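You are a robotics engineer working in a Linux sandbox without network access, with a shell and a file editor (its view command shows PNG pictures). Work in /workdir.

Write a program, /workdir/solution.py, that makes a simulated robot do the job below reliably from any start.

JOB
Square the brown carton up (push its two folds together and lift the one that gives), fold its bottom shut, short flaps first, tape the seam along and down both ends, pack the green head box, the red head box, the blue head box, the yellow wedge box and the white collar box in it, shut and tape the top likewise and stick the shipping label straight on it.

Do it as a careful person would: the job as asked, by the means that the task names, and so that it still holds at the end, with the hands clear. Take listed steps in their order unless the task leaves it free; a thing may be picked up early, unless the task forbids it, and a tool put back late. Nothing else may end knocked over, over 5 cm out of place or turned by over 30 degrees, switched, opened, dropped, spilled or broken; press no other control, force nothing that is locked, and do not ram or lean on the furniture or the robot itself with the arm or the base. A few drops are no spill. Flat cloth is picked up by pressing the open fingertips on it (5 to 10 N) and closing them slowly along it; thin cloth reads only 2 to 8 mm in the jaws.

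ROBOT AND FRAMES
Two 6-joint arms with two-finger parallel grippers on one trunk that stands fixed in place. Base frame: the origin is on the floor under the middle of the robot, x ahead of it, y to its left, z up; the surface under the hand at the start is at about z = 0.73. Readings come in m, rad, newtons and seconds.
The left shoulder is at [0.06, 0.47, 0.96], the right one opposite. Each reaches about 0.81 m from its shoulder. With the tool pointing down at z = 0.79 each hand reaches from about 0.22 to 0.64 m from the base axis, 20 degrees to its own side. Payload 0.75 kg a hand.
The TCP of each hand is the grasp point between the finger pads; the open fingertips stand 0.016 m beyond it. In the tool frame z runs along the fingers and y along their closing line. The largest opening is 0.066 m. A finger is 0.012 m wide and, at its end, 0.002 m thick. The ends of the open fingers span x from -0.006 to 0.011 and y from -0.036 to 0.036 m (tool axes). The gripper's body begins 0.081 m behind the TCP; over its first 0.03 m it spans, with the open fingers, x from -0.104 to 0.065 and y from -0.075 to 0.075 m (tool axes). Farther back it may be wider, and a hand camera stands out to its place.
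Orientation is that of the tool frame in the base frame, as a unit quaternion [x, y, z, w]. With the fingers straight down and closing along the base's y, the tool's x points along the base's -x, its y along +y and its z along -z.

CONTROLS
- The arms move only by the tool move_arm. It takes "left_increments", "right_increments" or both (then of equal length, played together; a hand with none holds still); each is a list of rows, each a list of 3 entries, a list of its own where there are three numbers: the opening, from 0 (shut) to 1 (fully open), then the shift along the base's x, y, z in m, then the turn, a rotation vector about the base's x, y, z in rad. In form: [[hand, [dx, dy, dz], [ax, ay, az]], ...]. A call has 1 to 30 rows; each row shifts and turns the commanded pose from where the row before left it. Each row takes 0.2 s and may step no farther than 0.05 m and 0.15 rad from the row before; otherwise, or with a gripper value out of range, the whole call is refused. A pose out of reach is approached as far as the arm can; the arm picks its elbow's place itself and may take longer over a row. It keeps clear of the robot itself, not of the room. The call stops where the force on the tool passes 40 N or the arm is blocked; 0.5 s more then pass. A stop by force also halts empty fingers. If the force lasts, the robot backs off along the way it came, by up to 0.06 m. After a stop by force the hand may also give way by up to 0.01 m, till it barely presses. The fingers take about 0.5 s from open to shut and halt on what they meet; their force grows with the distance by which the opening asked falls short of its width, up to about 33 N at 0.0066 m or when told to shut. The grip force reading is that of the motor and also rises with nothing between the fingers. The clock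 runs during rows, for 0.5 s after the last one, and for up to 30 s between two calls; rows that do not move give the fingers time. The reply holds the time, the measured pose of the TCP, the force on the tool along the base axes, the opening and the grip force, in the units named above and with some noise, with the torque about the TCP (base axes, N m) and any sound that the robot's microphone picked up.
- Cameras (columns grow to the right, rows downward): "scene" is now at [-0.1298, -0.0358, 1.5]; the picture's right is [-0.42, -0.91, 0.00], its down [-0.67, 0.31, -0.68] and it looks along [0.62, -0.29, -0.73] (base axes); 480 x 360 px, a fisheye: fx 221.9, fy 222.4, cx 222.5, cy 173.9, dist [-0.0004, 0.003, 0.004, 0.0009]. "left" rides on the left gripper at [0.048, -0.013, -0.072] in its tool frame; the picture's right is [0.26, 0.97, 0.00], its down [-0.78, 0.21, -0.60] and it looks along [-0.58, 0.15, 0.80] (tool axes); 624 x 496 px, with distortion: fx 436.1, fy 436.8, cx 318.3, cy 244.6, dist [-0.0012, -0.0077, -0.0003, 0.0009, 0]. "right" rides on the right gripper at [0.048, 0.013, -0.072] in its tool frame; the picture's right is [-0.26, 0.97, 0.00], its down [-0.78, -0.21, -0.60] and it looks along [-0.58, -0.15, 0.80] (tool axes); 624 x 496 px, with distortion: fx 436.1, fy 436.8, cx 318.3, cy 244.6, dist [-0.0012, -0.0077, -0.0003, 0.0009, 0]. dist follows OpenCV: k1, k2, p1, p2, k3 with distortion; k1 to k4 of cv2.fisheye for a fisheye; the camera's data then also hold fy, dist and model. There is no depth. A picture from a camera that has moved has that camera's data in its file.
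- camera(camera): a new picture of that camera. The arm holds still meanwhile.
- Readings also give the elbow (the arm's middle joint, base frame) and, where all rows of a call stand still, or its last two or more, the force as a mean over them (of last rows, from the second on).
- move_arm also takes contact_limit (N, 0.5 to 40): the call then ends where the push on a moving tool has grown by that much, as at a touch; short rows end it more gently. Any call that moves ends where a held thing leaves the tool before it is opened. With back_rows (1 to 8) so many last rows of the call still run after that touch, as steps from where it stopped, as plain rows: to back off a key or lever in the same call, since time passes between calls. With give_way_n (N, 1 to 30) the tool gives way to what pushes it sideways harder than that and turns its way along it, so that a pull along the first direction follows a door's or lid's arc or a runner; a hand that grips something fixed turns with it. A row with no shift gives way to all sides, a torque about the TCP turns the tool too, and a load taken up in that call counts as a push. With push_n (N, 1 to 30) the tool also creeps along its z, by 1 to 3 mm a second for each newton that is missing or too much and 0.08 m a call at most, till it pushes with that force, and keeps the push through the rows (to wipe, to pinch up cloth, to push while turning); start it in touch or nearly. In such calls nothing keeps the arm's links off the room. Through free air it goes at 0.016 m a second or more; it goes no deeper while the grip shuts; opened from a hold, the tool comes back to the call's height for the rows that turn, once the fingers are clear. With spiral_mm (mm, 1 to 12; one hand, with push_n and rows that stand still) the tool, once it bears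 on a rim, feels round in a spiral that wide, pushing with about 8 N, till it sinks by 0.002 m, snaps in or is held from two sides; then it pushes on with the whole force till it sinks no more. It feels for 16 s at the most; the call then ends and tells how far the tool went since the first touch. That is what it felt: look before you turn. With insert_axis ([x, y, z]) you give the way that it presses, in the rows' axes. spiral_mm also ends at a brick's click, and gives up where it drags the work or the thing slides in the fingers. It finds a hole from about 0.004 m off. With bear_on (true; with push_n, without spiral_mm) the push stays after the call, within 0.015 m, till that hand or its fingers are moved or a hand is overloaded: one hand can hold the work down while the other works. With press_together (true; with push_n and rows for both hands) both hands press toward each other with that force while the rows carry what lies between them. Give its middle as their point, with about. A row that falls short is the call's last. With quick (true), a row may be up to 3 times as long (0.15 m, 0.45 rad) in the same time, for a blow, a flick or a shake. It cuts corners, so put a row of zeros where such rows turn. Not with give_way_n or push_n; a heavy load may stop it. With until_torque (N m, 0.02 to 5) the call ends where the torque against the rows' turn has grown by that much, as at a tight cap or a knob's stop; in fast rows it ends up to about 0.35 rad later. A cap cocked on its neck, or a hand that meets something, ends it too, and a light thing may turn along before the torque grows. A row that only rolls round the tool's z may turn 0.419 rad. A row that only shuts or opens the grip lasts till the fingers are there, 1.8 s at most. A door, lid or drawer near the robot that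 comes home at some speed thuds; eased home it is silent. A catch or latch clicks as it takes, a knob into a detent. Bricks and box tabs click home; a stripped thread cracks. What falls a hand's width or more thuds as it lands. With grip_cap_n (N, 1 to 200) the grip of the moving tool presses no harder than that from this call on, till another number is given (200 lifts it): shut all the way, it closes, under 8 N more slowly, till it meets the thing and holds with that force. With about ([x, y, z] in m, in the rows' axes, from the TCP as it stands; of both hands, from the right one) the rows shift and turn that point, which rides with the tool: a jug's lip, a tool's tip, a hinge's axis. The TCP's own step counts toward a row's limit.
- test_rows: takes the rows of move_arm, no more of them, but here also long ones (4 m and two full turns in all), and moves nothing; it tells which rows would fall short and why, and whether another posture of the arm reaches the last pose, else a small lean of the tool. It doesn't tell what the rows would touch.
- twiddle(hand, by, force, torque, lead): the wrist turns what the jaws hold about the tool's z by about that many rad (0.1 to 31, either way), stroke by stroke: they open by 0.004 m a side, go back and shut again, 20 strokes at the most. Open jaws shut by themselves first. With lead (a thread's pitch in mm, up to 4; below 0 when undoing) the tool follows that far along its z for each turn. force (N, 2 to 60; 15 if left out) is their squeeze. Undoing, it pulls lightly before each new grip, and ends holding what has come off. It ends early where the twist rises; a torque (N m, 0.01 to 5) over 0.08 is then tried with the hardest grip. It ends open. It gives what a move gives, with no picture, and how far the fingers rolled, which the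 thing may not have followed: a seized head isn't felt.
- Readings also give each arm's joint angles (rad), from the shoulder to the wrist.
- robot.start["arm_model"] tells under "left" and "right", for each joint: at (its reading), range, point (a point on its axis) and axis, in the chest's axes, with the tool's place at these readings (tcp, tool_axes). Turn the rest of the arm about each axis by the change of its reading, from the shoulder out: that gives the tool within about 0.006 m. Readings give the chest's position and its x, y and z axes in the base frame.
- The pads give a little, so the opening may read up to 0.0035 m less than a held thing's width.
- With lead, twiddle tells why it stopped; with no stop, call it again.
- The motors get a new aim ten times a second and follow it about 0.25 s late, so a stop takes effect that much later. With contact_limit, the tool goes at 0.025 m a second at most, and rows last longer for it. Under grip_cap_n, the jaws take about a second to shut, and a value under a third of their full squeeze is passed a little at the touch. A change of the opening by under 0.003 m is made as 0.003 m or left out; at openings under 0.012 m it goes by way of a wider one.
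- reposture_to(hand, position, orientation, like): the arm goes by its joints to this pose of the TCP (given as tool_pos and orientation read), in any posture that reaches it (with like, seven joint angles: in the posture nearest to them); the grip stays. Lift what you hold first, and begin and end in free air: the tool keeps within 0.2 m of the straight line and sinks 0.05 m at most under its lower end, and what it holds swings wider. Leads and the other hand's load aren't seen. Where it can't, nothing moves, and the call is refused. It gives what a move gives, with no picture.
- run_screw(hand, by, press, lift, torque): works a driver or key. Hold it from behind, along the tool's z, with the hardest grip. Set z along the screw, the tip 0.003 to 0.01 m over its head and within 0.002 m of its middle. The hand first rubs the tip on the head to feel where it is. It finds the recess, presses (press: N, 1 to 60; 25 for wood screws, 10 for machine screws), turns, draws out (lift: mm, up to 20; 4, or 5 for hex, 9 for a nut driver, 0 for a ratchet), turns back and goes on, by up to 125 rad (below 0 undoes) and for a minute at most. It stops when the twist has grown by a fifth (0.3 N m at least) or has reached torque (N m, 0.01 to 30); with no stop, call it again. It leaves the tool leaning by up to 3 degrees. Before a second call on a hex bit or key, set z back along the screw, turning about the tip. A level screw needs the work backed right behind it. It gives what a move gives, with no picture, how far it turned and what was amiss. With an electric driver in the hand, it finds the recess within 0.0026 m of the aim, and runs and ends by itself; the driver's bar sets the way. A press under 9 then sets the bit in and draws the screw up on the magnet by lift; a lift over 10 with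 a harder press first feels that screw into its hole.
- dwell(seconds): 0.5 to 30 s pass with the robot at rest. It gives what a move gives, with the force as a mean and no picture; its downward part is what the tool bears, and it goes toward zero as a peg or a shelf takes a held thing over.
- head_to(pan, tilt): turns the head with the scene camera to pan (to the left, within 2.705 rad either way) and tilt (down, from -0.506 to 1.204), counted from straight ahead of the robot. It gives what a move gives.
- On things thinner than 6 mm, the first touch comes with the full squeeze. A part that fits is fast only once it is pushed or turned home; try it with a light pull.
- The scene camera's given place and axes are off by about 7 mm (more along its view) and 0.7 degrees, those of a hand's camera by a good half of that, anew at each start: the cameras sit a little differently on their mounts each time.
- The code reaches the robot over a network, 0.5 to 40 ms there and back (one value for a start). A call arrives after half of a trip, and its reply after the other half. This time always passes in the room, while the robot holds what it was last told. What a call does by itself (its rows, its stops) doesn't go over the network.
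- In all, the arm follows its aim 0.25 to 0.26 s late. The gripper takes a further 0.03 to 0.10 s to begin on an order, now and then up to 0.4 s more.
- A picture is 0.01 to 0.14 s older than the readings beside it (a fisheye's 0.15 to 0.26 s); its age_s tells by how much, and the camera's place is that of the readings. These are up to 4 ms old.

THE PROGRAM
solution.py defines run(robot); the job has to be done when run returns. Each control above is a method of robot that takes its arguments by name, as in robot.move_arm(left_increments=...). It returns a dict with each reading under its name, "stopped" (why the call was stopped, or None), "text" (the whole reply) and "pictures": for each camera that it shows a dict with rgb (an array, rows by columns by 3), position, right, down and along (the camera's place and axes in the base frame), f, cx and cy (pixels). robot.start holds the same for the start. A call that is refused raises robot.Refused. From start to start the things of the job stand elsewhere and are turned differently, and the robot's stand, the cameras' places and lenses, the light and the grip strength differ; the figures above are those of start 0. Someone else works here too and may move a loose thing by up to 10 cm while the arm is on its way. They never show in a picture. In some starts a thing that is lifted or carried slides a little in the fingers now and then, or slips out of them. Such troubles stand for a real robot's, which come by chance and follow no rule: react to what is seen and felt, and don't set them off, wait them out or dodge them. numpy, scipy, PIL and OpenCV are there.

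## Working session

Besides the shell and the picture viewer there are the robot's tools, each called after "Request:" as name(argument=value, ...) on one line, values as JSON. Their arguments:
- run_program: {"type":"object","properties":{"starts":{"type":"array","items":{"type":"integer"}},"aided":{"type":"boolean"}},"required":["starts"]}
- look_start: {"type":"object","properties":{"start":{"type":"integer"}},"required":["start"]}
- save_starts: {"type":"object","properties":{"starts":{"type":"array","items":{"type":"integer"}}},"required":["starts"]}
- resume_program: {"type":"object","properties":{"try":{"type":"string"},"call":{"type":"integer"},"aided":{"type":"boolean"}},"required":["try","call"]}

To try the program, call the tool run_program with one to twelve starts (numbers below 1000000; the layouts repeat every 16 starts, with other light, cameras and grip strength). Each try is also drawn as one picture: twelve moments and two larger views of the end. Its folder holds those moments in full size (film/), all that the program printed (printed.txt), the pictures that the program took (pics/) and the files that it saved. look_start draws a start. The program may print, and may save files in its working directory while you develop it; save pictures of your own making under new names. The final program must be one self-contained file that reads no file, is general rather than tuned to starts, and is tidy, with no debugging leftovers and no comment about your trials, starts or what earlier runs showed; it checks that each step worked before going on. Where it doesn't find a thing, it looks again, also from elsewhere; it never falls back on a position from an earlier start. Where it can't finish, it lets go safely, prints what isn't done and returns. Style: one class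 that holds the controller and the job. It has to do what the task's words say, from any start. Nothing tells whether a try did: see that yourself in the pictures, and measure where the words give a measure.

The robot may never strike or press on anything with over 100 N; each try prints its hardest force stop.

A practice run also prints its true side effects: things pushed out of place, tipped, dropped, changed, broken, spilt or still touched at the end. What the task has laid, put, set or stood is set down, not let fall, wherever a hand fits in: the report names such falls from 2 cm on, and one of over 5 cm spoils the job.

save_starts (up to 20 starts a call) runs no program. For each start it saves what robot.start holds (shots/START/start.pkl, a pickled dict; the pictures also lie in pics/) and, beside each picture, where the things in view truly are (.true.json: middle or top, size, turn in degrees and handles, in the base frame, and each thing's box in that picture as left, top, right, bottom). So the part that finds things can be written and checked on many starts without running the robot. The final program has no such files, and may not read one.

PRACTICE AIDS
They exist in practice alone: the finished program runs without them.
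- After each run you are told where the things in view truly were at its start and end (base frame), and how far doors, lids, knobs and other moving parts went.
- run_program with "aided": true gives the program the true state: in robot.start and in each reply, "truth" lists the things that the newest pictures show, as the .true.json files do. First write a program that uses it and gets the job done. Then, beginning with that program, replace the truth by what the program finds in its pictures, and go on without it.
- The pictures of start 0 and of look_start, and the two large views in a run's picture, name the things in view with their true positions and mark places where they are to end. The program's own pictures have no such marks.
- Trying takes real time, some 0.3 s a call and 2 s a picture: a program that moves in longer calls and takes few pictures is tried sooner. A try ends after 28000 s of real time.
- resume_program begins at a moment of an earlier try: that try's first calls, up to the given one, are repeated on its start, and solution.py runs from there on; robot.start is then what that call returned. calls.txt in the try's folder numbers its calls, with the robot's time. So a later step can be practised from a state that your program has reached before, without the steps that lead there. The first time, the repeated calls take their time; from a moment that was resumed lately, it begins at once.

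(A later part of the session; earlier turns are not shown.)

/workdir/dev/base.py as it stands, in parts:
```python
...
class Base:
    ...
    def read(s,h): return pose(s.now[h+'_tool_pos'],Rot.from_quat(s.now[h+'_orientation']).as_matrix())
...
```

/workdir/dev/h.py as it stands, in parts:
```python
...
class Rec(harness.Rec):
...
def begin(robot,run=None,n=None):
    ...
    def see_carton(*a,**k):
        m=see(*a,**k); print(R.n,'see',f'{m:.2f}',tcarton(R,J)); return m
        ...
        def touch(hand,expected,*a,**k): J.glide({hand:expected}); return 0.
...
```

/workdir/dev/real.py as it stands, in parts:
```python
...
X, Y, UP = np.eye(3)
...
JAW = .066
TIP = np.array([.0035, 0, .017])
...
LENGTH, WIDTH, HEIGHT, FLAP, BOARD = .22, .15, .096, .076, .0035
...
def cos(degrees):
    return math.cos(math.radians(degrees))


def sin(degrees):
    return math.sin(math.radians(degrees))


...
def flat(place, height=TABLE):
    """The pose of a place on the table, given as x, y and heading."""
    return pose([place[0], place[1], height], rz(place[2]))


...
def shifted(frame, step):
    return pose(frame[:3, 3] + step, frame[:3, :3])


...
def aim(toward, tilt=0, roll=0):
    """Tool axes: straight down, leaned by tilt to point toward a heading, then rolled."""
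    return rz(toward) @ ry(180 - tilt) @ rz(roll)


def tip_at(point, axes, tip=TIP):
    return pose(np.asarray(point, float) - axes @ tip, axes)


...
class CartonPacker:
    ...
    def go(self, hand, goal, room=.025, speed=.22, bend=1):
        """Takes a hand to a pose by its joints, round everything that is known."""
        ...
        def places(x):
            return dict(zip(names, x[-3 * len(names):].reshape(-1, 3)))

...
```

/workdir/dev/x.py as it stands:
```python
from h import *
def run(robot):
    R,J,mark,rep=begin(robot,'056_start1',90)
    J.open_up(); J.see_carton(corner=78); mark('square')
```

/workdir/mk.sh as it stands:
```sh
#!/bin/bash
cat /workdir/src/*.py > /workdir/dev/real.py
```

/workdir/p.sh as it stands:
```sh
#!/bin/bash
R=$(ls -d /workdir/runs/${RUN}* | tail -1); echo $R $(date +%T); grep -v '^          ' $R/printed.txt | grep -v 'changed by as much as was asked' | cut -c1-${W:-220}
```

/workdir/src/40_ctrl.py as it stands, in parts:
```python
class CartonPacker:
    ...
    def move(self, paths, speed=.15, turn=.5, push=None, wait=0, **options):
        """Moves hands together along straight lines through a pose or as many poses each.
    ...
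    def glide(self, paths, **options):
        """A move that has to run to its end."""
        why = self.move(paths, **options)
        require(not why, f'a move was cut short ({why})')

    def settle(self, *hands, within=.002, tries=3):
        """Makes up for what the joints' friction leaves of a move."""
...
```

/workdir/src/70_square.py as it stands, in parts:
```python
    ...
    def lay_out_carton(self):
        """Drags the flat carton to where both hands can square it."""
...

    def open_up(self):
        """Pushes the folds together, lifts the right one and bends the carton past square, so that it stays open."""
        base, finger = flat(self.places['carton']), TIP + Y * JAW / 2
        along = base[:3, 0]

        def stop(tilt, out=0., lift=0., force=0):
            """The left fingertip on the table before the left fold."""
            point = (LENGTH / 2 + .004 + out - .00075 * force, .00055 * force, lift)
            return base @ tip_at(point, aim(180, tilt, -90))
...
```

Request:
resume_program(try="056_start1", call=90, aided=true)

```text
start 1: the program ran to its end; ended at 185 s after 23 calls; force stops 1, the hardest at 45 N; side effects: order carton back is still touched; order carton right is still touched; order carton left is still touched; picture: runs/062_start1/film.png
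truly, at the start (base frame, m): brown carton middle [0.399, -0.112, 0.732], turned -81.0 degrees; green head box middle [0.565, 0.11, 0.745], turned -137.0 degrees; brown carton inside top [0.357, -0.118, 0.808], turned -81.0 degrees; red head box middle [0.257, 0.096, 0.746], turned 177.0 degrees; blue head box middle [0.283, 0.256, 0.747], turned -116.0 degrees; yellow wedge box middle [0.432, 0.091, 0.745], turned -81.0 degrees; white collar box middle [0.49, 0.265, 0.744], turned -105.0 degrees; shipping label middle [0.575, -0.041, 0.805], turned -110.0 degrees; brown carton back wall middle [0.423, -0.26, 0.741], turned to 178.0 degrees (shut 90.0, open 0.0); brown carton back bottom flap middle [0.338, -0.273, 0.741], turned to 0.0 degrees (shut 90.0, open 0.0); brown carton front bottom flap middle [0.314, -0.125, 0.732], turned to 0.0 degrees (shut 90.0, open 0.0); brown carton left wall middle [0.393, -0.077, 0.738], turned to 2.0 degrees (shut 90.0, open 0.0); brown carton left bottom flap middle [0.312, -0.09, 0.738], turned to 0.0 degrees (shut 90.0, open 0.0); brown carton back top flap middle [0.508, -0.246, 0.741], turned to 0.0 degrees (shut 90.0, open 0.0); brown carton front top flap middle [0.484, -0.098, 0.732], turned to 0.0 degrees (shut 90.0, open 0.0); brown carton left top flap middle [0.475, -0.064, 0.738], turned to 0.0 degrees (shut 90.0, open 0.0)
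truly, at the end (base frame, m): brown carton middle [0.34, -0.11, 0.798], turned -84.0 degrees; green head box middle [0.551, 0.11, 0.745], turned 150.0 degrees; brown carton inside top [0.296, -0.068, 0.861], turned -84.0 degrees; red head box middle [0.349, 0.185, 0.746], turned -150.0 degrees; blue head box middle [0.283, 0.256, 0.747], turned -116.0 degrees; yellow wedge box middle [0.448, 0.16, 0.745], turned -120.0 degrees; shipping label middle [0.575, -0.041, 0.805], turned -110.0 degrees; brown carton back wall middle [0.352, -0.224, 0.895], turned to 178.0 degrees (shut 90.0, open 0.0); brown carton left wall middle [0.337, -0.078, 0.782], turned to 2.0 degrees (shut 90.0, open 0.0); brown carton back bottom flap middle [0.266, -0.231, 0.897], turned to 0.0 degrees (shut 90.0, open 0.0); brown carton back top flap middle [0.438, -0.217, 0.893], turned to 0.0 degrees (shut 90.0, open 0.0); brown carton left top flap middle [0.419, -0.071, 0.78], turned to 0.0 degrees (shut 90.0, open 0.0); brown carton left bottom flap middle [0.255, -0.085, 0.784], turned to 0.2 degrees (shut 90.0, open 0.0); brown carton front top flap middle [0.426, -0.102, 0.796], turned to 0.1 degrees (shut 90.0, open 0.0); brown carton front bottom flap middle [0.254, -0.117, 0.8], turned to 0.0 degrees (shut 90.0, open 0.0); label feeder middle [0.599, -0.05, 0.767], turned -110.0 degrees
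truly, parts that move: brown carton back wall turns from 90 (shut) to 0 (open) degrees: 178 at the start, 177.9 to 178 on the way, 178 at the end; brown carton back bottom flap turns from 90 (shut) to 0 (open) degrees: 0 at the start, 0 to 0 on the way, 0 at the end; brown carton front bottom flap turns from 90 (shut) to 0 (open) degrees: 0 at the start, 0 to 0 on the way, 0 at the end; brown carton left wall turns from 90 (shut) to 0 (open) degrees: 2 at the start, 2 to 2.1 on the way, 2 at the end; brown carton left bottom flap turns from 90 (shut) to 0 (open) degrees: 0 at the start, 0 to 0.3 on the way, 0.2 at the end; brown carton back top flap turns from 90 (shut) to 0 (open) degrees: 0 at the start, 0 to 0 on the way, 0 at the end; brown carton front top flap turns from 90 (shut) to 0 (open) degrees: 0 at the start, 0 to 0.1 on the way, 0.1 at the end; brown carton left top flap turns from 90 (shut) to 0 (open) degrees: 0 at the start, 0 to 0 on the way, 0 at the end
) w66 | true(336 -201 788 h93 c2 t16) t[0 ? 0 0] err(-7 -17 -52 h-2) est c2 [0 0 -0 0]
110 50 L(336 -21 730) e(16 16 4) F(-7 25 17) w0 R(341 -340 851) e(9 -21 2) F(-1 -25 4) w66 | true(337 -195 793 h93 c2 t18) t[0 ? 0 0] err(-8 -23 -57 h-1) est c2 [0 0 -0 0]
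111 65 L(336 -22 730) e(16 13 4) F(-1 13 6) w0 R(336 -289 878) e(5 -2 7) F(-2 -16 10) w66 | true(339 -177 831 h93 c2 t31) b[0 ? ? 0] err(-10 -41 -95 h-2) est c2 [0 0 -0 0]
112 80 L(337 -22 729) e(15 13 3) F(-4 16 10) w0 R(346 -268 893) e(15 -19 11) F(-6 -29 20) w66 | true(343 -168 845 h95 c2 t36) b[0 ? ? 0] err(-14 -50 -109 h-3) est c2 [0 0 -0 0]
   [113] stopped: stopped in row 3 (right hand): the force on the tool passed its limit at 45 N (the readings are from after the
FAILED RuntimeError('a move was cut short (stopped in row 3 (right hand): the force on the tool passed its limit at 45 N (the readings are from after the stop); the commanded pose is now the measured one)') ['run:4', 'open_up:1209', 'glide:724', 'require:561']
                                                                                                                                                                                                                                                                                                                                                                                                                                                                                                                                                                                                                                                                                                                                                                                                                                                                                                                                                                                                                                                                                                                                                                                                                                                                                                                                                                                                                                                                                                                                                            .
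```

```bash
cd /workdir; ./p.sh | sed 's/ b\[.*//; s/ t\[.*//' | head -40
```

```text
/workdir/runs/062_start1 14:41:23
97 touched -1.0 0.5 L(327 -19 729) e(-0 0 -0) F(-1 0 1) w0 R(334 -382 736) e(-0 -0 -0) F(-1 0 3) w66 | true(328 -219 737 h92 c2 t0)
100 ready L(326 -17 729) e(2 0 -0) F(1 -3 -3) w0 R(334 -382 740) e(1 -0 0) F(2 0 2) w66 | true(328 -219 737 h92 c2 t0)
101 2.000000063788782 L(327 -29 731) e(7 8 5) F(-6 14 9) w0 R(331 -367 740) e(-2 3 0) F(-4 -11 3) w66 | true(328 -215 737 h92 c2 t0)
102 2.000000063788782 L(328 -29 731) e(14 16 5) F(-9 26 16) w0 R(332 -367 739) e(-1 3 -0) F(-2 -23 3) w66 | true(329 -214 736 h92 c2 t0)
103 3 L(328 -29 731) e(16 19 5) F(-10 30 19) w0 R(332 -368 741) e(-1 2 -1) F(0 -26 -4) w66 | true(329 -214 737 h92 c2 t0)
104 5 L(328 -28 731) e(16 19 5) F(-9 30 19) w0 R(332 -367 746) e(-0 2 -1) F(-0 -27 -4) w66 | true(330 -214 739 h92 c2 t1)
105 9 L(329 -28 731) e(17 19 5) F(-8 29 16) w0 R(333 -367 757) e(0 1 -1) F(-0 -25 -3) w66 | true(330 -214 745 h92 c2 t3)
106 14 L(329 -28 731) e(16 18 5) F(-5 23 16) w0 R(334 -366 770) e(1 0 -0) F(-1 -23 -2) w66 | true(331 -213 752 h92 c2 t5)
107 22 L(329 -28 731) e(15 16 5) F(-3 18 13) w0 R(336 -363 791) e(3 -3 0) F(-1 -24 0) w66 | true(332 -211 762 h92 c2 t8)
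108 32 L(332 -24 729) e(15 17 3) F(-2 13 8) w0 R(336 -354 815) e(4 -6 2) F(0 -21 0) w66 | true(334 -205 774 h92 c2 t12)
109 45 L(332 -23 729) e(14 15 3) F(-0 12 6) w0 R(341 -347 842) e(9 -19 2) F(-0 -28 5) w66 | true(336 -201 788 h93 c2 t16)
110 50 L(336 -21 730) e(16 16 4) F(-7 25 17) w0 R(341 -340 851) e(9 -21 2) F(-1 -25 4) w66 | true(337 -195 793 h93 c2 t18)
111 65 L(336 -22 730) e(16 13 4) F(-1 13 6) w0 R(336 -289 878) e(5 -2 7) F(-2 -16 10) w66 | true(339 -177 831 h93 c2 t31)
112 80 L(337 -22 729) e(15 13 3) F(-4 16 10) w0 R(346 -268 893) e(15 -19 11) F(-6 -29 20) w66 | true(343 -168 845 h95 c2 t36)
   [113] stopped: stopped in row 3 (right hand): the force on the tool passed its limit at 45 N (the readings are from after the
FAILED RuntimeError('a move was cut short (stopped in row 3 (right hand): the force on the tool passed its limit at 45 N (the readings are from after the stop); the commanded pose is now the measured one)') ['run:4', 'op
```

```bash
cd /workdir; ls runs | head -24 | tr '\n' ' '; for r in 013 014 015 016; do echo "--- $r"; sed -n '4,$p' runs/$r*/x.py | cut -c1-260 | head -24; grep -v '^[ .]*$' runs/$r*/printed.txt | cut -c1-150 | head -14; done
```

```text
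002_start1 003_start0 004_start0 005_start0 006_start0 006_start12 007_start0 008_start0 009_start0 010_start0 011_start0 012_start0 013_start0 014_start0 015_start0 016_start0 017_start0 018_start0 019_start0 020_start0 021_start0 022_start0 023_start0 024_start0 --- 013
    R=Rec(robot); J=Base(R); restore(J,'012',6); rep=reporter(R,J,('right',))
    def tq(): print('    tq',J.now['right_torque'],'q',np.degrees(J.joints('right')).round(0),'grip',J.now['right_grip_force'], 'rot miss',np.degrees(J.miss('right')[3:]).round(1))
    J.move(right=sh(J.goal['right'],UP*.2),speed=.1,wait=1); rep('lifted'); tq()
    TG=pose([-.045,0,0],np.diag([1,-1,-1.]))  # gun frame in tool frame
    TG[2,3]=-.006
    ROL=np.array([.231,-.0326,0])
    def gun(p,head,phi): # roller at p, travel toward head, surface below at gun angle phi
        t=rz(head)[:,0]; n=-UP; f=np.radians(phi)
        u=n*np.cos(f)+t*np.sin(f); v=n*np.sin(f)-t*np.cos(f); Rg=np.column_stack([u,v,np.cross(u,v)])
        return pose(np.asarray(p)-Rg@ROL,Rg)@inv(TG)
    P=np.array([.39,-.30,.742+.012]); t=rz(120)[:,0]
    J.swing('right',gun(P+UP*.06,120,0),flip=-1); rep('swung'); tq(); J.settle('right'); rep('settled'); tq()
    J.move(left=eye('left',P+t*.04,.27,aim(-100,35)))
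    J.look('left'); others(R); R.mark(J)
    J.move(right=gun(P+UP*.015,120,0),speed=.08,keep=True); J.settle('right'); rep('near'); tq()
    J.move(right=gun(P-UP*.012,120,0),speed=.02,keep=True,contact_limit=4); rep('touch'); tq(); J.look('left'); others(R)
    T0=J.tool('right')
    for k in range(1,7):
        J.move(right=sh(T0,t*.02*k-UP*.012),speed=.04); rep('drag'); tq(); others(R)
        if k%3==0: J.look('left')
    J.look('scene'); R.mark(J)
7 lifted R(357 -575 945) e(-7 1 -8) F(0 -1 -7) w22 | fw(355 -140 732) y-90 t0 lw:2
    tq [-0.13, 0.24, -0.06] q [-19.  -2. 114.  -0.  70. 156.] grip 32.9 rot miss [ 0.7 -3.5  0.4]
Traceback (most recent call last):
  File "solution.py", line 5, in run
    try: x.run(robot)
         ~~~~~^^^^^^^
  File "/workdir/dev/x.py", line 15, in run
    J.swing('right',gun(P+UP*.06,120,0),flip=-1); rep('swung'); tq(); J.settle('right'); rep('settled'); tq()
    ~~~~~~~^^^^^^^^^^^^^^^^^^^^^^^^^^^^^^^^^^^^^
  File "/workdir/dev/base.py", line 128, in swing
--- 014
    R=Rec(robot); J=Base(R); restore(J,'012',6); rep=reporter(R,J,('right',))
    def tq(): print('    tq',J.now['right_torque'],'q',np.degrees(J.joints('right')).round(0),'grip',J.now['right_grip_force'], 'rot miss',np.degrees(J.miss('right')[3:]).round(1))
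    J.move(right=sh(J.goal['right'],UP*.2),speed=.1,wait=1); rep('lifted'); tq()
    TG=pose([-.045,0,0],np.diag([1,-1,-1.]))  # gun frame in tool frame
    TG[2,3]=-.006
    ROL=np.array([.231,-.0326,0])
    def gun(p,head,phi): # roller at p, travel toward head, surface below at gun angle phi
        t=rz(head)[:,0]; n=-UP; f=np.radians(phi)
        u=n*np.cos(f)+t*np.sin(f); v=n*np.sin(f)-t*np.cos(f); Rg=np.column_stack([u,v,np.cross(u,v)])
        return pose(np.asarray(p)-Rg@ROL,Rg)@inv(TG)
    P=np.array([.42,-.27,.742+.012]); t=rz(120)[:,0]
    J.swing('right',gun(P+UP*.06,120,0),flip=-1); rep('swung'); tq(); J.settle('right'); rep('settled'); tq()
    J.move(left=eye('left',P+t*.04,.27,aim(-100,35)))
    J.look('left'); others(R); R.mark(J)
    J.move(right=gun(P+UP*.015,120,0),speed=.08,keep=True); J.settle('right'); rep('near'); tq()
    J.move(right=gun(P-UP*.012,120,0),speed=.02,keep=True,contact_limit=4); rep('touch'); tq(); J.look('left'); others(R)
    T0=J.tool('right')
    for k in range(1,7):
        J.move(right=sh(T0,t*.02*k-UP*.012),speed=.04); rep('drag'); tq(); others(R)
        if k%3==0: J.look('left')
    J.look('scene'); R.mark(J)
7 lifted R(357 -575 945) e(-7 1 -8) F(0 -0 -7) w22 | fw(355 -140 732) y-90 t0 lw:2
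    tq [-0.16, 0.25, -0.05] q [-19.  -2. 115.   0.  70. 156.] grip 32.9 rot miss [ 0.3 -3.3  0.3]
   [8] right hand SHORT: row 19 (row 19: the arm can't take that pose from this posture; short by 0.016 m and 0.087 rad)
8 swung R(485 -459 925) e(-0 -0 -0) F(2 1 -2) w22 | fw(355 -140 732) y-90 t0 lw:2
    tq [-0.27, -0.06, 0.0] q [  1.  -1. 132. -17.   1.  89.] grip 33.0 rot miss [0. 0. 0.]
8 settled R(485 -459 925) e(-0 -0 -0) F(2 1 -2) w22 | fw(355 -140 732) y-90 t0 lw:2
    tq [-0.27, -0.06, 0.0] q [  1.  -1. 132. -17.   1.  89.] grip 33.0 rot miss [0. 0. 0.]
     {'name': 'red tape gun', 'centre': [0.46, -0.42, 0.898], 'size': [0.307, 0.125, 0.058], 'yaw': 102.0, 'tilt': 52, 'handles': [[0.489, -0.497, 0.9
== mark  call 10 t=21.2 real=23
   [11] right hand SHORT: row 1 (row 1: the arm can't take that pose from this posture; short by 0.011 m and 0.105 rad)
11 near R(485 -458 925) e(-0 -0 -0) F(0 1 -2) w22 | in[0.313, -0.14, 0.808] yaw-90.0 lw:2
    tq [-0.24, -0.06, -0.03] q [  1.  -1. 132. -17.   1.  89.] grip 32.8 rot miss [0. 0. 0.]
   [12] right hand SHORT: row 1 (row 1: the arm can't take that pose from this posture; short by 0.003 m and 0.035 rad)
12 touch R(484 -458 924) e(-0 -0 -0) F(2 0 -3) w22 | in[0.313, -0.14, 0.808] yaw-90.0 lw:2
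--- 015
    R=Rec(robot); J=Base(R); restore(J,'012',6); rep=reporter(R,J,('right',))
    def tq(): print('    tq',J.now['right_torque'],'q',np.degrees(J.joints('right')).round(0),'grip',J.now['right_grip_force'], 'rot miss',np.degrees(J.miss('right')[3:]).round(1))
    J.move(right=sh(J.goal['right'],UP*.2),speed=.1,wait=1); rep('lifted'); tq()
    TG=pose([-.045,0,0],np.diag([1,-1,-1.]))  # gun frame in tool frame
    TG[2,3]=-.006
    ROL=np.array([.231,-.0326,0])
    def gun(p,head,phi): # roller at p, travel toward head, surface below at gun angle phi
        t=rz(head)[:,0]; n=-UP; f=np.radians(phi)
        u=n*np.cos(f)+t*np.sin(f); v=n*np.sin(f)-t*np.cos(f); Rg=np.column_stack([u,v,np.cross(u,v)])
        return pose(np.asarray(p)-Rg@ROL,Rg)@inv(TG)
    P=np.array([.42,-.27,.742+.012]); t=rz(120)[:,0]
    assert not J.swing('right',gun(P+UP*.06,120,0),flip=-1); rep('swung'); tq(); J.settle('right'); rep('settled'); tq()
    J.move(left=eye('left',P+t*.04,.27,aim(-100,35)))
    J.look('left'); others(R); R.mark(J)
    J.move(right=gun(P+UP*.015,120,0),speed=.08,keep=True); J.settle('right'); rep('near'); tq()
    J.move(right=gun(P-UP*.012,120,0),speed=.02,keep=True,contact_limit=4); rep('touch'); tq(); J.look('left'); others(R)
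    T0=J.tool('right')
    for k in range(1,7):
        J.move(right=sh(T0,t*.02*k-UP*.012),speed=.04); rep('drag'); tq(); others(R)
        if k%3==0: J.look('left')
    J.look('scene'); R.mark(J)
7 lifted R(357 -576 945) e(-8 1 -8) F(0 -1 -7) w22 | fw(355 -140 732) y-90 t0 lw:2
    tq [-0.15, 0.24, -0.01] q [-19.  -2. 115.   0.  70. 156.] grip 32.9 rot miss [ 0.3 -3.3  0.4]
10 swung R(442 -298 991) e(0 -3 -9) F(2 0 -2) w22 | fw(355 -140 732) y-90 t0 lw:2
    tq [0.06, 0.15, -0.01] q [ 19.   3. 148. -10. -59.  10.] grip 32.9 rot miss [ 0.5 -2.   0.4]
13 settled R(439 -294 995) e(-2 1 -5) F(-1 -0 -6) w22 | fw(355 -140 732) y-90 t0 lw:2
    tq [0.01, 0.09, -0.02] q [ 19.   3. 148. -10. -60.   9.] grip 33.2 rot miss [ 0.7 -0.4 -0.3]
     {'name': 'red tape gun', 'centre': [0.449, -0.309, 0.945], 'size': [0.307, 0.125, 0.058], 'yaw': 22.0, 'tilt': 97, 'handles': [[0.43, -0.299, 1.0
== mark  call 15 t=27.1 real=34
18 near R(441 -294 956) e(-1 1 1) F(1 1 -4) w22 | in[0.313, -0.14, 0.808] yaw-90.0 lw:2
    tq [0.17, -0.02, -0.02] q [ 20.  13. 148.  -9. -72.   7.] grip 32.3 rot miss [-0.1  0.2 -0.1]
   [19] stopped: stopped in row 5 (right hand): the force on the tool changed by as much as was asked; the commanded pose now lies on the row's line, 
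19 touch R(440 -295 947) e(-0 -0 -0) F(-1 1 0) w22 | in[0.313, -0.143, 0.812] yaw-90.0 lw:2
    tq [0.35, -0.05, 0.01] q [ 19.  16. 148.  -9. -75.   7.] grip 33.1 rot miss [0. 0. 0.]
     {'name': 'red tape gun', 'centre': [0.45, -0.31, 0.896], 'size': [0.307, 0.125, 0.058], 'yaw': 28.0, 'tilt': 97, 'handles': [[0.43, -0.301, 0.989
--- 016
    R=Rec(robot); J=Base(R); restore(J,'015',15); rep=reporter(R,J,('right',))
    def tq(): print('    tq',J.now['right_torque'],gunpose(R,J),[t['name'] for t in R.truth if 'tape' in t['name'] and 'gun' not in t['name']])
    TG=pose([0,0,-.004],ry(-7))@pose([-.045,0,0],np.diag([1,-1,-1.]))
    ROL=np.array([.231,-.0326,0])
    def gun(p,head,phi): # roller at p, travel toward head, surface below at gun angle phi
        t=rz(head)[:,0]; n=-UP; f=np.radians(phi)
        u=n*np.cos(f)+t*np.sin(f); v=n*np.sin(f)-t*np.cos(f); Rg=np.column_stack([u,v,np.cross(u,v)])
        return pose(np.asarray(p)-Rg@ROL,Rg)@inv(TG)
    P=np.array([.41,-.31,.742+.012]); t=rz(120)[:,0]
    J.move(right=gun(P+UP*.02,120,0),left=eye('left',P+t*.03,.3,aim(-130,35)),speed=.1,keep=True); J.settle('right'); rep('near'); tq()
    J.move(right=gun(P-UP*.012,120,0),speed=.02,keep=True,wait=3); rep('touch'); tq(); J.look('left')
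    J.move(right=gun(P-UP*.012+t*.05,120,0),speed=.03,keep=True); rep('drag'); tq(); J.look('left'); J.look('scene')
    P=P+t*.05
    for phi in (20,35,45):
        J.move(right=[gun(P-UP*.012,120,f) for f in (phi-10,phi-5,phi)],turn=.3,keep=True); rep(phi); tq()
    J.look('left')
    J.move(right=[gun(P-UP*.012,120,f) for f in range(40,-21,-5)],turn=.3,keep=True); rep('back'); tq()
    J.move(right=gun(P-UP*.012+t*.05,120,-20),speed=.03,keep=True); rep('drag'); tq(); J.look('left'); J.look('scene')
    R.mark(J)
   [16] left hand SHORT: row 2 (row 2: joint 2 at its end ; short by 0.005 m and 0.017 rad)
16 near R(438 -304 989) e(-0 -0 -0) F(2 2 -7) w22 | in[0.313, -0.14, 0.808] yaw-90.0 lw:2
    tq [0.07, -0.02, 0.0] gun tilt 96 H(-42 1 -12) droop 7 twist -1 []
17 touch R(432 -335 944) e(3 2 17) F(1 0 8) w22 | in[0.313, -0.143, 0.812] yaw-90.0 lw:2
    tq [0.44, 0.26, 0.01] gun tilt 92 H(-42 -0 -11) droop 6 twist -0 []
19 drag R(412 -297 945) e(8 -4 17) F(3 -1 6) w22 | in[0.313, -0.143, 0.812] yaw-90.0 lw:2
    tq [0.26, 0.08, 0.03] gun tilt 91 H(-43 -0 -9) droop 5 twist 0 []
22 20 R(436 -351 918) e(0 -5 13) F(-1 -2 8) w22 | in[0.313, -0.143, 0.812] yaw-90.0 lw:2
    tq [0.68, 0.32, -0.03] gun tilt 90 H(-43 -1 -9) droop 4 twist 1 []
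23 35 R(456 -387 888) e(1 -7 12) F(-1 -3 6) w22 | in[0.313, -0.14, 0.809] yaw-90.0 lw:2
    tq [0.69, 0.26, -0.06] gun tilt 90 H(-43 -2 -10) droop 5 twist 1 []
24 45 R(468 -400 870) e(2 -1 20) F(-3 0 16) w22 | in[0.313, -0.143, 0.813] yaw-90.0 lw:2
    tq [0.39, 0.3, 0.05] gun tilt 89 H(-44 0 -8) droop 3 twist 1 []
26 back R(371 -235 944) e(-1 1 17) F(-2 -2 10) w22 | in[0.313, -0.143, 0.812] yaw-90.0 lw:2
```

```bash
cd /workdir; for r in 007 008 009; do echo "--- $r"; sed -n '4,$p' runs/$r*/x.py | cut -c1-200 | head -22; grep -v '^[ .]*$' runs/$r*/printed.txt | grep -v stopped | cut -c1-150 | head -12; done 2>&1 | head -110
```

```text
--- 007
    R=Rec(robot); J=Base(R); cal0(J); rep=reporter(R,J)
    pics=[]
    J.move(left=pose([.35,.03,.93],aim(-90,60)),right=pose([.35,-.12,.93],aim(0)))
    for roll in (0,90):
        J.move(right=pose([.35,-.12,.93],aim(0,0,-roll)))
        for g in (1,0):
            J.move(grips={'right':g},wait=3); pics.append((J.look('left'),J.tool('right'),J.width('right')))
    own=[]
    for g in (0,.25,.5,.75,1):
        J.move(grips={'right':g,'left':g},wait=3); own.append((J.look('right'),J.tool('right'),J.width('right')))
    pickle.dump((pics,own),open('/workdir/tmp/fing.pkl','wb'))
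    RL=aim(-90,20,0); RR=aim(90,35,0)
    J.move(left=pose([.355,.02,.86],RL),right=pose([.355,-.44,.86],RR))
    J.move(left=pose([.355,-.005,.76],RL),right=pose([.355,-.43,.76],RR),speed=.1); rep(); J.settle('left','right'); rep()
    for h,Rr,y in (('left',RL,-.005),('right',RR,-.43)):
        print(J.move(**{h:pose([.355,y,.735],Rr)},speed=.02,contact_limit=4,keep=True)); rep()
    J.look('left'); J.look('right'); R.mark(J)
    zl,zr=J.tool('left')[2,3]+.001,J.tool('right')[2,3]+.001
    J.move(left=pose([.355,-.02,zl],RL),right=pose([.355,-.415,zr],RR),speed=.02); rep()
    for k in range(1,6):
        J.move(right=pose([.355,-.415+.004*k,zr],RR),speed=.02,wait=2); rep()
    J.look('left'); J.look('right'); R.mark(J)
23  L(355 3 761) e(-0 8 1) F(-3 4 2) w66 R(352 -433 766) e(-3 -3 6) F(-1 -0 2) w66 | in[0.313, -0.14, 0.808] yaw-90.0 lw:2
24  L(354 -4 759) e(-1 1 -1) F(-3 5 1) w66 R(356 -430 761) e(1 -0 1) F(-0 0 1) w66 | in[0.313, -0.14, 0.808] yaw-90.0 lw:2
25  L(356 -5 746) e(-0 -0 -0) F(1 -2 2) w66 R(355 -430 761) e(-0 0 1) F(-2 1 1) w66 | in[0.313, -0.14, 0.808] yaw-90.0 lw:2
26  L(356 -5 746) e(-0 -0 0) F(-2 1 1) w66 R(355 -430 749) e(-0 -0 -0) F(-1 -1 2) w66 | in[0.313, -0.14, 0.808] yaw-90.0 lw:2
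== mark  call 28 t=31.7 real=51
29  L(357 -17 750) e(2 3 3) F(-3 4 1) w66 R(358 -417 749) e(3 -2 -1) F(1 -1 -1) w66 | fw(355 -140 732) y-90 t0 lw:2 rw:2
30  L(357 -18 750) e(2 2 3) F(-3 4 2) w66 R(359 -416 749) e(4 -5 -1) F(1 -5 2) w66 | fw(355 -140 732) y-90 t0 lw:2 rw:2
31  L(357 -18 750) e(2 2 3) F(-2 4 1) w66 R(359 -416 749) e(4 -9 -1) F(-1 -7 8) w66 | fw(355 -140 732) y-90 t0 lw:2 rw:2
32  L(357 -18 750) e(2 2 3) F(-3 5 1) w66 R(359 -406 749) e(4 -3 -0) F(0 -1 -1) w66 | fw(355 -133 732) y-90 t0 lw:2 rw:2
33  L(357 -18 750) e(2 2 3) F(-2 5 2) w66 R(360 -406 749) e(5 -7 -0) F(1 -3 2) w66 | fw(355 -133 732) y-90 t0 lw:2 rw:2
34  L(357 -17 750) e(2 3 3) F(-2 6 4) w66 R(362 -405 749) e(7 -10 -0) F(2 -7 4) w66 | fw(355 -132 732) y-90 t0 lw:2 rw:2
== mark  call 36 t=39.7 real=67
--- 008
    R=Rec(robot); J=Base(R); restore(J,'007',44); rep=reporter(R,J)
    RL=aim(-90,20,0); RR=aim(90,35,0)
    p=J.goal['right'][:3,3].copy(); pl=J.goal['left'][:3,3].copy()
    for k in range(1,9):
        J.move(right=pose(p+[0,.005*k,0.001*k],RR),left=pose(pl+[0,-.002*k,0.0005*k],RL),speed=.02,wait=2); rep()
        if R.T()['brown carton left wall']['now']>6: break
    J.look('left'); J.look('right'); R.mark(J)
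    J.move(right=J.tool('right'),left=J.tool('left'),wait=2); rep()
    t=R.T()['brown carton']; H=np.array(t['centre'])+[0,-.11,0]; a0=R.T()['brown carton left wall']['now']
    off=J.tool('right')[:3,3]-H-.15*np.array([0,-np.cos(np.radians(a0)),np.sin(np.radians(a0))]); print(off)
    for a in range(int(a0)+5,75,8):
        r=.15-.0002*a
        J.move(right=pose(H+r*np.array([0,-np.cos(np.radians(a)),np.sin(np.radians(a))])+off,RR),speed=.05,wait=1); rep()
    J.look('left'); J.look('right'); J.look('scene'); rep()
    R.mark(J)
45  L(359 -14 750) e(4 8 2) F(-3 12 8) w66 R(362 -400 771) e(7 -20 -5) F(3 -14 -3) w66 | fw(356 -129 737) y-90 t3 lw:2
46  L(363 -13 751) e(8 11 2) F(-6 17 8) w66 R(362 -397 771) e(7 -22 -5) F(3 -15 -2) w66 | fw(359 -125 738) y-91 t3 lw:2
47  L(364 -12 750) e(9 14 2) F(-6 19 10) w66 R(364 -395 773) e(9 -25 -5) F(2 -17 -2) w66 | fw(359 -124 738) y-91 t3 lw:2
48  L(365 -11 750) e(10 17 1) F(-7 22 13) w66 R(364 -395 774) e(9 -30 -5) F(2 -21 -1) w66 | fw(360 -124 738) y-91 t3 lw:2
49  L(369 -11 751) e(14 19 2) F(-6 22 12) w66 R(366 -391 774) e(11 -31 -6) F(2 -22 -0) w66 | fw(364 -120 738) y-91 t3 fb:0 lw:2
50  L(370 -10 751) e(15 22 1) F(-8 24 14) w66 R(366 -390 774) e(11 -35 -6) F(2 -24 -1) w66 | fw(365 -120 738) y-91 t3 fb:0 lw:2
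51  L(369 -25 758) e(14 9 7) F(-2 6 3) w66 R(360 -361 778) e(5 -11 -4) F(2 -4 -3) w66 | fw(370 -90 740) y-90 t4 fb:0 lw:2
52  L(367 -30 759) e(12 6 7) F(-2 8 6) w66 R(358 -356 778) e(3 -11 -5) F(2 -6 -2) w66 | fw(369 -85 740) y-90 t4 fb:0 lw:2
== mark  call 54 t=57.6 real=22
55  L(367 -31 759) e(-0 -1 0) F(2 -3 -1) w66 R(359 -357 777) e(0 -1 -1) F(-2 0 1) w66 | in[0.327, -0.085, 0.809] yaw-90.0 bb:0 fb:0 lw:2 rb:-0 rw:2
Traceback (most recent call last):
--- 009
    R=Rec(robot); J=Base(R); cal0(J); rep=reporter(R,J)
    def wall(): return R.T()['brown carton left wall']
    J.move(left=tip([.355,.02,.84],aim(-90,25,45)),right=tip([.355,-.44,.84],aim(90,25,45)),grips={'left':0,'right':0})
    for tl,tr,hl,hr in ((25,25,0,.003),(25,8,0,.003),(45,45,0,.009),(45,45,.003,.011),(45,45,.003,.007)):
        RL=aim(-90,tl,90); RR=aim(90,tr,90)
        J.look('scene'); c=np.array(wall()['centre']); u=np.cross(UP,-np.array(wall()['axis'])); fl=c+u*.075; fr=c-u*.295; fl[2]=fr[2]=.73
        print('variant',tl,tr,hl,hr,fl,fr)
        J.move(left=tip(fl+u*.012+UP*.012,RL),right=tip(fr-u*.012+UP*.012,RR),speed=.1); J.settle('left','right',n=2)
        z={}
        for h in HANDS:
            J.move(**{h:pose(J.goal[h][:3,3]-UP*.03,J.goal[h][:3,:3])},speed=.02,contact_limit=4,keep=True); z[h]=apply(J.tool(h),[.0035,0,.017])[2]
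        print(z); fl[2]=z['left']+hl-.002*(hl==0); fr[2]=z['right']+hr
        J.move(left=tip(fl+u*.005,RL),right=tip(fr-u*.005,RR),speed=.03); J.settle('right',n=2,tol=.001)
        for k in range(1,9):
            J.move(left=tip(fl-u*.002*k,RL),right=tip(fr+u*.005*k+UP*.0005*k,RR),speed=.03,keep=True); rep(wall()['now'])
            if wall()['now']>5 or abs(J.force('right')[1])>26: break
        J.look('right'); R.mark(J)
        if wall()['now']>5: break
        J.move(left=tip(fl+u*.01,RL),right=tip(fr-u*.015,RR),speed=.05)
        J.move(left=tip(fl+u*.01+UP*.03,RL),right=tip(fr-u*.015+UP*.03,RR),speed=.1)
variant 25 25 0 0.003 [ 0.355 -0.03   0.73 ] [ 0.355 -0.4    0.73 ]
{'left': np.float64(0.7274818299862412), 'right': np.float64(0.7301134577176347)}
11 2.0 L(355 -20 742) e(3 5 2) F(-4 8 3) w0 R(360 -407 748) e(2 -5 -1) F(2 -4 -2) w0 | fw(355 -139 732) y-90 t0 lw:2
12 2.0 L(355 -20 742) e(3 7 1) F(-4 10 4) w0 R(363 -407 749) e(4 -10 -1) F(2 -6 -3) w0 | fw(357 -139 732) y-89 t0 lw:2
13 2.0 L(357 -21 742) e(5 8 2) F(-5 13 6) w0 R(364 -407 749) e(6 -15 -1) F(1 -8 -3) w0 | fw(358 -139 732) y-89 t0 lw:2
14 2.0 L(359 -20 742) e(7 11 1) F(-5 14 7) w0 R(366 -406 750) e(7 -19 -1) F(2 -12 -2) w0 | fw(360 -138 732) y-89 t0 lw:2
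15 2.0 L(363 -19 742) e(11 14 2) F(-5 18 9) w0 R(367 -405 750) e(8 -23 -1) F(1 -15 -2) w0 | fw(363 -137 732) y-90 t0 lw:2
16 2.0 L(365 -18 743) e(13 16 2) F(-7 21 10) w0 R(368 -404 750) e(10 -27 -2) F(3 -19 -3) w0 | fw(365 -136 732) y-90 t0 lw:2
17 2.0 L(369 -18 743) e(17 19 2) F(-7 22 13) w0 R(369 -403 750) e(11 -31 -2) F(2 -21 -2) w0 | fw(368 -135 732) y-90 t0 lw:2
18 2.5 L(369 -18 743) e(18 21 2) F(-9 27 16) w0 R(370 -403 749) e(12 -36 -3) F(0 -24 -1) w0 | fw(369 -135 732) y-90 t0 fb:0 lw:2
== mark  call 19 t=20.7 real=29
variant 25 8 0 0.003 [ 0.355 -0.019  0.73 ] [ 0.355 -0.389  0.73 ]
```

```bash
cd /workdir; grep -v '^[ .]*$' runs/009*/printed.txt | grep -v stopped | cut -c1-150 | sed -n '12,60p' | sed 's/ w0//g; s/fw([^)]*)//'; echo; sed -n '4,$p' runs/010*/x.py | cut -c1-200 | head -12;  grep -v '^[ .]*$' runs/010*/printed.txt | cut -c1-150 | head -9
```

```text
variant 25 8 0 0.003 [ 0.355 -0.019  0.73 ] [ 0.355 -0.389  0.73 ]
{'left': np.float64(0.7327326686174942), 'right': np.float64(0.729623055785113)}
31 2.0 L(356 -8 747) e(4 6 1) F(-3 9 3) R(356 -391 750) e(-3 -4 -0) F(-1 -6 0) |  y-90 t1 ft:0 lw:2 rw:2
32 2.0 L(357 -8 747) e(5 8 1) F(-4 13 5) R(356 -390 750) e(-2 -9 -0) F(-2 -9 1) |  y-90 t1 ft:0 lw:2 rw:2
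33 2.0 L(358 -8 746) e(7 10 -0) F(-5 14 6) R(356 -390 750) e(-2 -14 -1) F(-4 -11 3) |  y-90 t1 ft:0 lw:2 rw:2
34 2.0 L(359 -7 746) e(8 13 -0) F(-5 15 4) R(356 -390 751) e(-2 -18 -1) F(-3 -14 3) |  y-90 t1 ft:0 lw:2 rw:2
35 2.0 L(361 -7 745) e(10 15 -1) F(-5 17 6) R(357 -389 751) e(-1 -23 -1) F(-4 -18 5) |  y-91 t1 ft:0 lw:2 rw:2
36 2.0 L(364 -5 744) e(12 19 -2) F(-5 19 7) R(359 -387 752) e(0 -26 -1) F(-5 -20 7) |  y-91 t0 ft:0 lw:2 rw:2
37 2.0 L(366 -4 743) e(15 22 -3) F(-6 22 8) R(359 -386 752) e(1 -30 -1) F(-5 -23 8) |  y-91 t0 ft:0 lw:2 rw:2
38 2.2 L(370 -2 743) e(19 25 -3) F(-7 26 10) R(362 -385 753) e(3 -33 -0) F(-3 -24 0) |  y-91 t0 ft:0 lw:2 rw:2
== mark  call 39 t=38.3 real=64
variant 45 45 0 0.009 [ 0.352 -0.008  0.73 ] [ 0.352 -0.378  0.73 ]
   [43] left hand out of reach, approached as far as the arm can: row 4 (row 4: joint 6 at its end (1 is at the shoulder); short by 0.005 m and 0.052 
   [44] left hand out of reach, approached as far as the arm can: row 1 (row 1: joint 6 at its end (1 is at the shoulder); short by 0.011 m and 0.14 r
   [45] left hand out of reach, approached as far as the arm can: row 1 (row 1: joint 6 at its end (1 is at the shoulder); short by 0.009 m and 0.14 r
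   [46] left hand out of reach, approached as far as the arm can: row 4 (row 4: joint 6 at its end (1 is at the shoulder); short by 0.005 m and 0.017 
{'left': np.float64(0.7439350462989693), 'right': np.float64(0.7302839561680792)}
   [48] left hand out of reach, approached as far as the arm can: row 1 (row 1: joint 6 at its end (1 is at the shoulder); short by 0.004 m and 0.087 
51 2.0 L(350 -0 759) e(2 -2 5) F(-3 4 0) R(357 -386 752) e(1 -1 0) F(2 -1 -3) |  y-90 t4 fb:0 ft:0 lw:2
52 2.0 L(350 -2 759) e(1 -2 5) F(-3 5 2) R(356 -381 752) e(0 -1 0) F(2 -2 -4) |  y-90 t4 fb:0 ft:0 lw:2
53 2.0 L(350 -4 759) e(2 -2 5) F(-3 4 1) R(356 -376 753) e(1 -1 -0) F(2 -0 -3) |  y-90 t4 fb:0 ft:0 lw:2
54 2.0 L(350 -6 759) e(2 -2 5) F(-3 3 2) R(356 -370 753) e(0 -0 -0) F(3 -1 -3) |  y-90 t4 fb:0 ft:0 lw:2
55 2.0 L(350 -8 760) e(2 -2 6) F(-3 5 1) R(356 -365 754) e(0 -0 0) F(3 -1 -3) |  y-90 t4 fb:0 ft:0 lw:2
56 2.0 L(351 -10 760) e(2 -2 6) F(-2 4 1) R(356 -361 754) e(1 -1 -0) F(2 -1 -3) |  y-90 t4 fb:0 ft:0 lw:2
57 2.0 L(350 -11 760) e(2 -1 6) F(-2 4 1) R(356 -356 755) e(0 -1 1) F(2 -1 -4) |  y-90 t4 fb:0 ft:0 lw:2
58 2.0 L(350 -14 759) e(2 -2 5) F(-3 3 1) R(356 -352 755) e(0 -2 -0) F(2 0 -2) |  y-90 t4 fb:0 ft:0 lw:2
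== mark  call 59 t=55.3 real=98
variant 45 45 0.003 0.011 [ 0.3438 -0.003   0.73  ] [ 0.3401 -0.373   0.73  ]
   [63] left hand out of reach, approached as far as the arm can: row 2 (row 2: joint 6 at its end (1 is at the shoulder); short by 0.008 m and 0.0 ra
   [64] left hand out of reach, approached as far as the arm can: row 1 (row 1: joint 6 at its end (1 is at the shoulder); short by 0.017 m and 0.14 r
   [65] left hand out of reach, approached as far as the arm can: row 1 (row 1: joint 6 at its end (1 is at the shoulder); short by 0.016 m and 0.14 r
   [66] left hand out of reach, approached as far as the arm can: row 5 (row 5: joint 6 at its end (1 is at the shoulder); short by 0.005 m and 0.017 
{'left': np.float64(0.7391727639960929), 'right': np.float64(0.7301126658828202)}
71 2.0 L(350 -17 810) e(10 -24 56) F(-4 6 1) R(343 -381 754) e(-1 -1 0) F(2 -2 -2) |  y-90 t11 fb:0 ft:0 lw:2
72 2.0 L(350 -18 810) e(10 -23 56) F(-3 6 -0) R(343 -376 755) e(-0 -0 1) F(0 -2 -2) |  y-90 t11 fb:0 ft:0 lw:2
73 2.0 L(352 -19 809) e(12 -22 54) F(-2 9 0) R(344 -372 755) e(1 -2 1) F(3 -3 -1) |  y-91 t11 fb:0 ft:0 lw:2
74 2.0 L(353 -19 808) e(13 -20 54) F(-3 8 -1) R(345 -367 756) e(1 -2 1) F(2 -3 -0) |  y-91 t11 fb:0 ft:0 lw:2
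75 2.0 L(354 -21 808) e(14 -20 54) F(-4 10 1) R(346 -364 757) e(2 -4 2) F(2 -3 2) |  y-91 t11 fb:0 ft:0 lw:2
76 2.0 L(354 -21 807) e(14 -18 53) F(-4 11 2) R(346 -359 758) e(3 -4 2) F(2 -5 2) |  y-91 t11 fb:0 ft:0 lw:2
77 2.0 L(355 -22 807) e(15 -17 52) F(-4 11 1) R(347 -354 759) e(3 -4 2) F(2 -5 2) |  y-91 t11 fb:0 ft:0 lw:2
78 2.0 L(356 -22 805) e(16 -15 50) F(-4 12 0) R(347 -350 760) e(3 -5 3) F(1 -6 3) |  y-91 t10 fb:0 ft:0 lw:2
== mark  call 79 t=72.8 real=138
variant 45 45 0.003 0.007 [ 0.3415 -0.012   0.73  ] [ 0.3341 -0.382   0.73  ]
   [86] left hand out of reach, approached as far as the arm can: row 1 (row 1: joint 6 at its end (1 is at the shoulder); short by 0.005 m and 0.14 r
{'left': np.float64(0.7397160062884514), 'right': np.float64(0.7304410127638751)}
   [88] heard: thud
91 2.0 L(347 -30 833) e(9 -28 79) F(-3 6 -0) R(338 -390 750) e(0 -1 -0) F(3 -2 -2) |  y-90 t0 bb:0 bt:0 fb:0 ft:0 lb:0 lt:0 lw:2
92 2.0 L(348 -31 832) e(10 -27 78) F(-2 5 -0) R(339 -385 751) e(1 -1 1) F(2 -1 -3) |  y-90 t0 bb:0 bt:0 fb:0 ft:0 lb:0 lt:0 lw:2
93 2.0 L(347 -32 832) e(9 -26 77) F(-1 4 1) R(339 -381 752) e(1 -2 1) F(2 -0 -2) |  y-90 t0 bb:0 bt:0 fb:0 ft:0 lb:0 lt:0 lw:2

    R=Rec(robot); J=Base(R); restore(J,'009',19); rep=reporter(R,J)
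    def wall(): return R.T()['brown carton left wall']
    def sh(T,d): return pose(T[:3,3]+d,T[:3,:3])
    J.look('scene')
    for k in range(1,9):
        J.move(left=sh(J.goal['left'],[-.002,-.001,0]),right=sh(J.goal['right'],[-.002,.003,.002]),speed=.03,keep=True); rep(wall()['now'])
        if wall()['now']>8: break
    J.look('scene'); R.mark(J)
    if wall()['now']<8: return
    J.move(left=J.tool('left'),right=sh(J.tool('right'),[0,.003,0]),wait=2); rep()
    w=wall(); a0=w['now']; arc=lambda a:np.array([0,-np.cos(np.radians(a)),np.sin(np.radians(a))])
    T0=J.tool('right')
21 3.4 L(370 -18 743) e(20 22 2) F(-8 26 14) w0 R(373 -403 752) e(16 -39 -3) F(3 -26 -2) w0 | fw(370 -135 732) y-90 t0 lw:3
22 4.0 L(370 -18 743) e(23 23 2) F(-6 24 16) w0 R(373 -403 754) e(18 -42 -3) F(3 -27 -1) w0 | fw(370 -135 732) y-90 t0 lw:4
23 5.1 L(370 -18 743) e(25 24 2) F(-4 24 16) w0 R(373 -403 757) e(20 -44 -2) F(3 -30 -0) w0 | fw(370 -135 732) y-90 t0 lw:5
   [24] stopped: stopped in row 1 (right hand): the arm was blocked; the commanded pose is now the measured one
24 5.6 L(370 -17 743) e(-0 -0 -0) F(-1 1 2) w0 R(373 -403 759) e(-0 -0 -0) F(-1 -1 1) w0 | fw(371 -135 732) y-90 t0 lw:6
25 5.4 L(370 -17 743) e(2 1 -0) F(2 -1 2) w0 R(373 -403 759) e(2 -3 -2) F(3 -3 -3) w0 | fw(371 -135 732) y-90 t0 lw:5
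26 5.3 L(370 -18 743) e(4 2 -0) F(2 -0 2) w0 R(370 -403 758) e(2 -6 -4) F(3 -4 0) w0 | fw(371 -135 732) y-90 t0 lw:5
27 5.3 L(370 -18 743) e(6 3 -0) F(2 0 2) w0 R(370 -403 761) e(4 -9 -3) F(4 -4 -4) w0 | fw(370 -135 733) y-90 t0 lw:5
28 5.3 L(370 -18 743) e(8 4 -0) F(2 2 4) w0 R(370 -403 764) e(5 -12 -3) F(4 -7 -3) w0 | fw(370 -135 733) y-90 t1 lw:5
```

```bash
cd /workdir; python3 - <<'E'
s=open('/workdir/src/70_square.py').read()
i=s.index('    def open_up(self)')
s=s[:i]+'''    def backstop(self, tilt, out=0., lift=0., force=0):
        """The left fingertip on the table before the left fold, aimed into the carton so as to bear a force."""
        point = (LENGTH / 2 + .004 + out - .00075 * force, .00055 * force, lift)
        return flat(self.places['carton']) @ tip_at(point, aim(180, tilt, -90))

    def set_backstop(self, tilt):
        """Returns the table's height as the left fingertip feels it."""
        self.grip['left'] = 0.
        self.go('left', self.backstop(tilt, .02, .06))
        self.glide({'left': self.backstop(tilt, .012, .014)}, speed=.1)
        floor = -self.touch('left', self.backstop(tilt, .012)) - .003
        self.glide({'left': self.backstop(tilt, .012, floor)})
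        return floor

    def push_folds(self):
        """Pushes the flat carton's folds together and lifts the right one as it gives."""
        base = flat(self.places['carton'])

        def finger(corner, lift, out=0.):
            point = (-LENGTH / 2 - WIDTH * cos(corner) - .004 - out, 0, WIDTH * (sin(corner) - sin(2)) + lift)
            return base @ tip_at(point, aim(0, 25, 90))

        floor = self.set_backstop(25)
        self.grip['right'] = 0.
        self.go('right', finger(2, .06, .012))
        self.glide({'right': finger(2, .014, .01)}, speed=.1)
        level = .003 - self.touch('right', finger(2, 0, .01))
        self.glide({'right': finger(2, level, .01)})
        self.settle('right', within=.0015, tries=2)
        REP('ready')
        for corner, force in PUSHES:
            if self.move({'left': self.backstop(25 if corner < 48 else 48, 0, floor, force),
                          'right': finger(corner, level - .00008 * corner)},
                         speed=.04, turn=.3, push={'right': base[:3, 0] * force}):
                break
            REP(corner)
        else:
            self.glide({'right': [finger(corner, level) for corner in (70, 55, 40)]}, speed=.06)
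        self.glide({'left': [self.backstop(48, .02, .01), self.backstop(48, .06, .07)],
                    'right': [shifted(self.goal['right'], step - base[:3, 0] * .05) for step in (0, UP * .08)]}, speed=.08)
        self.corner = 30.

    def overbend(self):
        """Bends the half-open carton well past square, so that it springs back to square."""
        base = flat(self.places['carton'])
        along = base[:3, 0]

        def fork(corner, lift=0., out=0.):
            """One finger behind the right fold, and the other's tip on the upper wall."""
            x = JAW - out - LENGTH / 2 - WIDTH * cos(corner) - BOARD * sin(corner)
            return base @ tip_at((x, 0, 2 * BOARD + WIDTH * sin(corner) + lift), aim(0, 13, 90), TIP + Y * JAW / 2)

        floor = self.set_backstop(48)
        self.grip['right'], self.contact['right'] = 1., TIP - Y * JAW / 2 - UP * .01
        self.go('right', fork(self.corner, .05, .02))
        self.glide({'right': fork(self.corner, .003, .018)}, speed=.08)
        self.settle('right', within=.003, tries=1)
        for corner in (self.corner, *np.linspace(self.corner, 95, 5)[1:]):
            self.glide({'left': self.backstop(48, 0, floor, 8), 'right': fork(corner, .002)},
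                       speed=.05, push={'right': along * 8})
            REP(round(corner))
        self.glide({'right': fork(97)}, speed=.04, push={'right': along * 4 - UP * 10})
        self.glide({'left': [self.backstop(48, .05, .01), self.backstop(48, .12, .1)]})
        REP('left gone')
        self.move({'right': [fork(corner) for corner in range(100, 136, 5)]}, speed=.05,
                  push={'right': along * 3 - UP * 8})
        REP('135')
        self.move({'right': fork(137)}, push={'right': along * 9 - UP * 21}, wait=5)
        REP('max')
        self.glide({'right': [fork(corner, .002) for corner in range(135, 89, -5)] + [fork(90, .05, .01)]}, speed=.06)
        self.contact['right'], self.corner = TIP, 84.
        self.glide({'right': fork(90, .07, .14)})

    def square(self):
        for _ in range(6):
            if self.corner < 12:
                self.corner = 2.
                self.lay_out_carton()
                MARK('laid')
                self.push_folds()
            else:
                self.overbend()
            self.see_carton(doubt=.008, corner=30)
            MARK('opened')
            if abs(self.corner - 90) < 12:
                return
        raise RuntimeError('the carton could not be squared')
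'''
open('/workdir/src/70_square.py','w').write(s)
E
cat >> src/30_vis.py <<'E'
PUSHES = ((2, 10), (2, 20), (3, 30), (6, 30), (10, 26), (15, 22), (22, 19), (32, 15), (45, 12), (50, 10), (65, 8), (85, 7))
E
./mk.sh;  cat > dev/x.py <<'E'
from h import *
def run(robot):
    R,J,mark,rep=begin(robot,'056_start1',90)
    J.square(); mark('square')
E
python3 dev/dr.py
```

```text
dry ok 55.900000000000006
```

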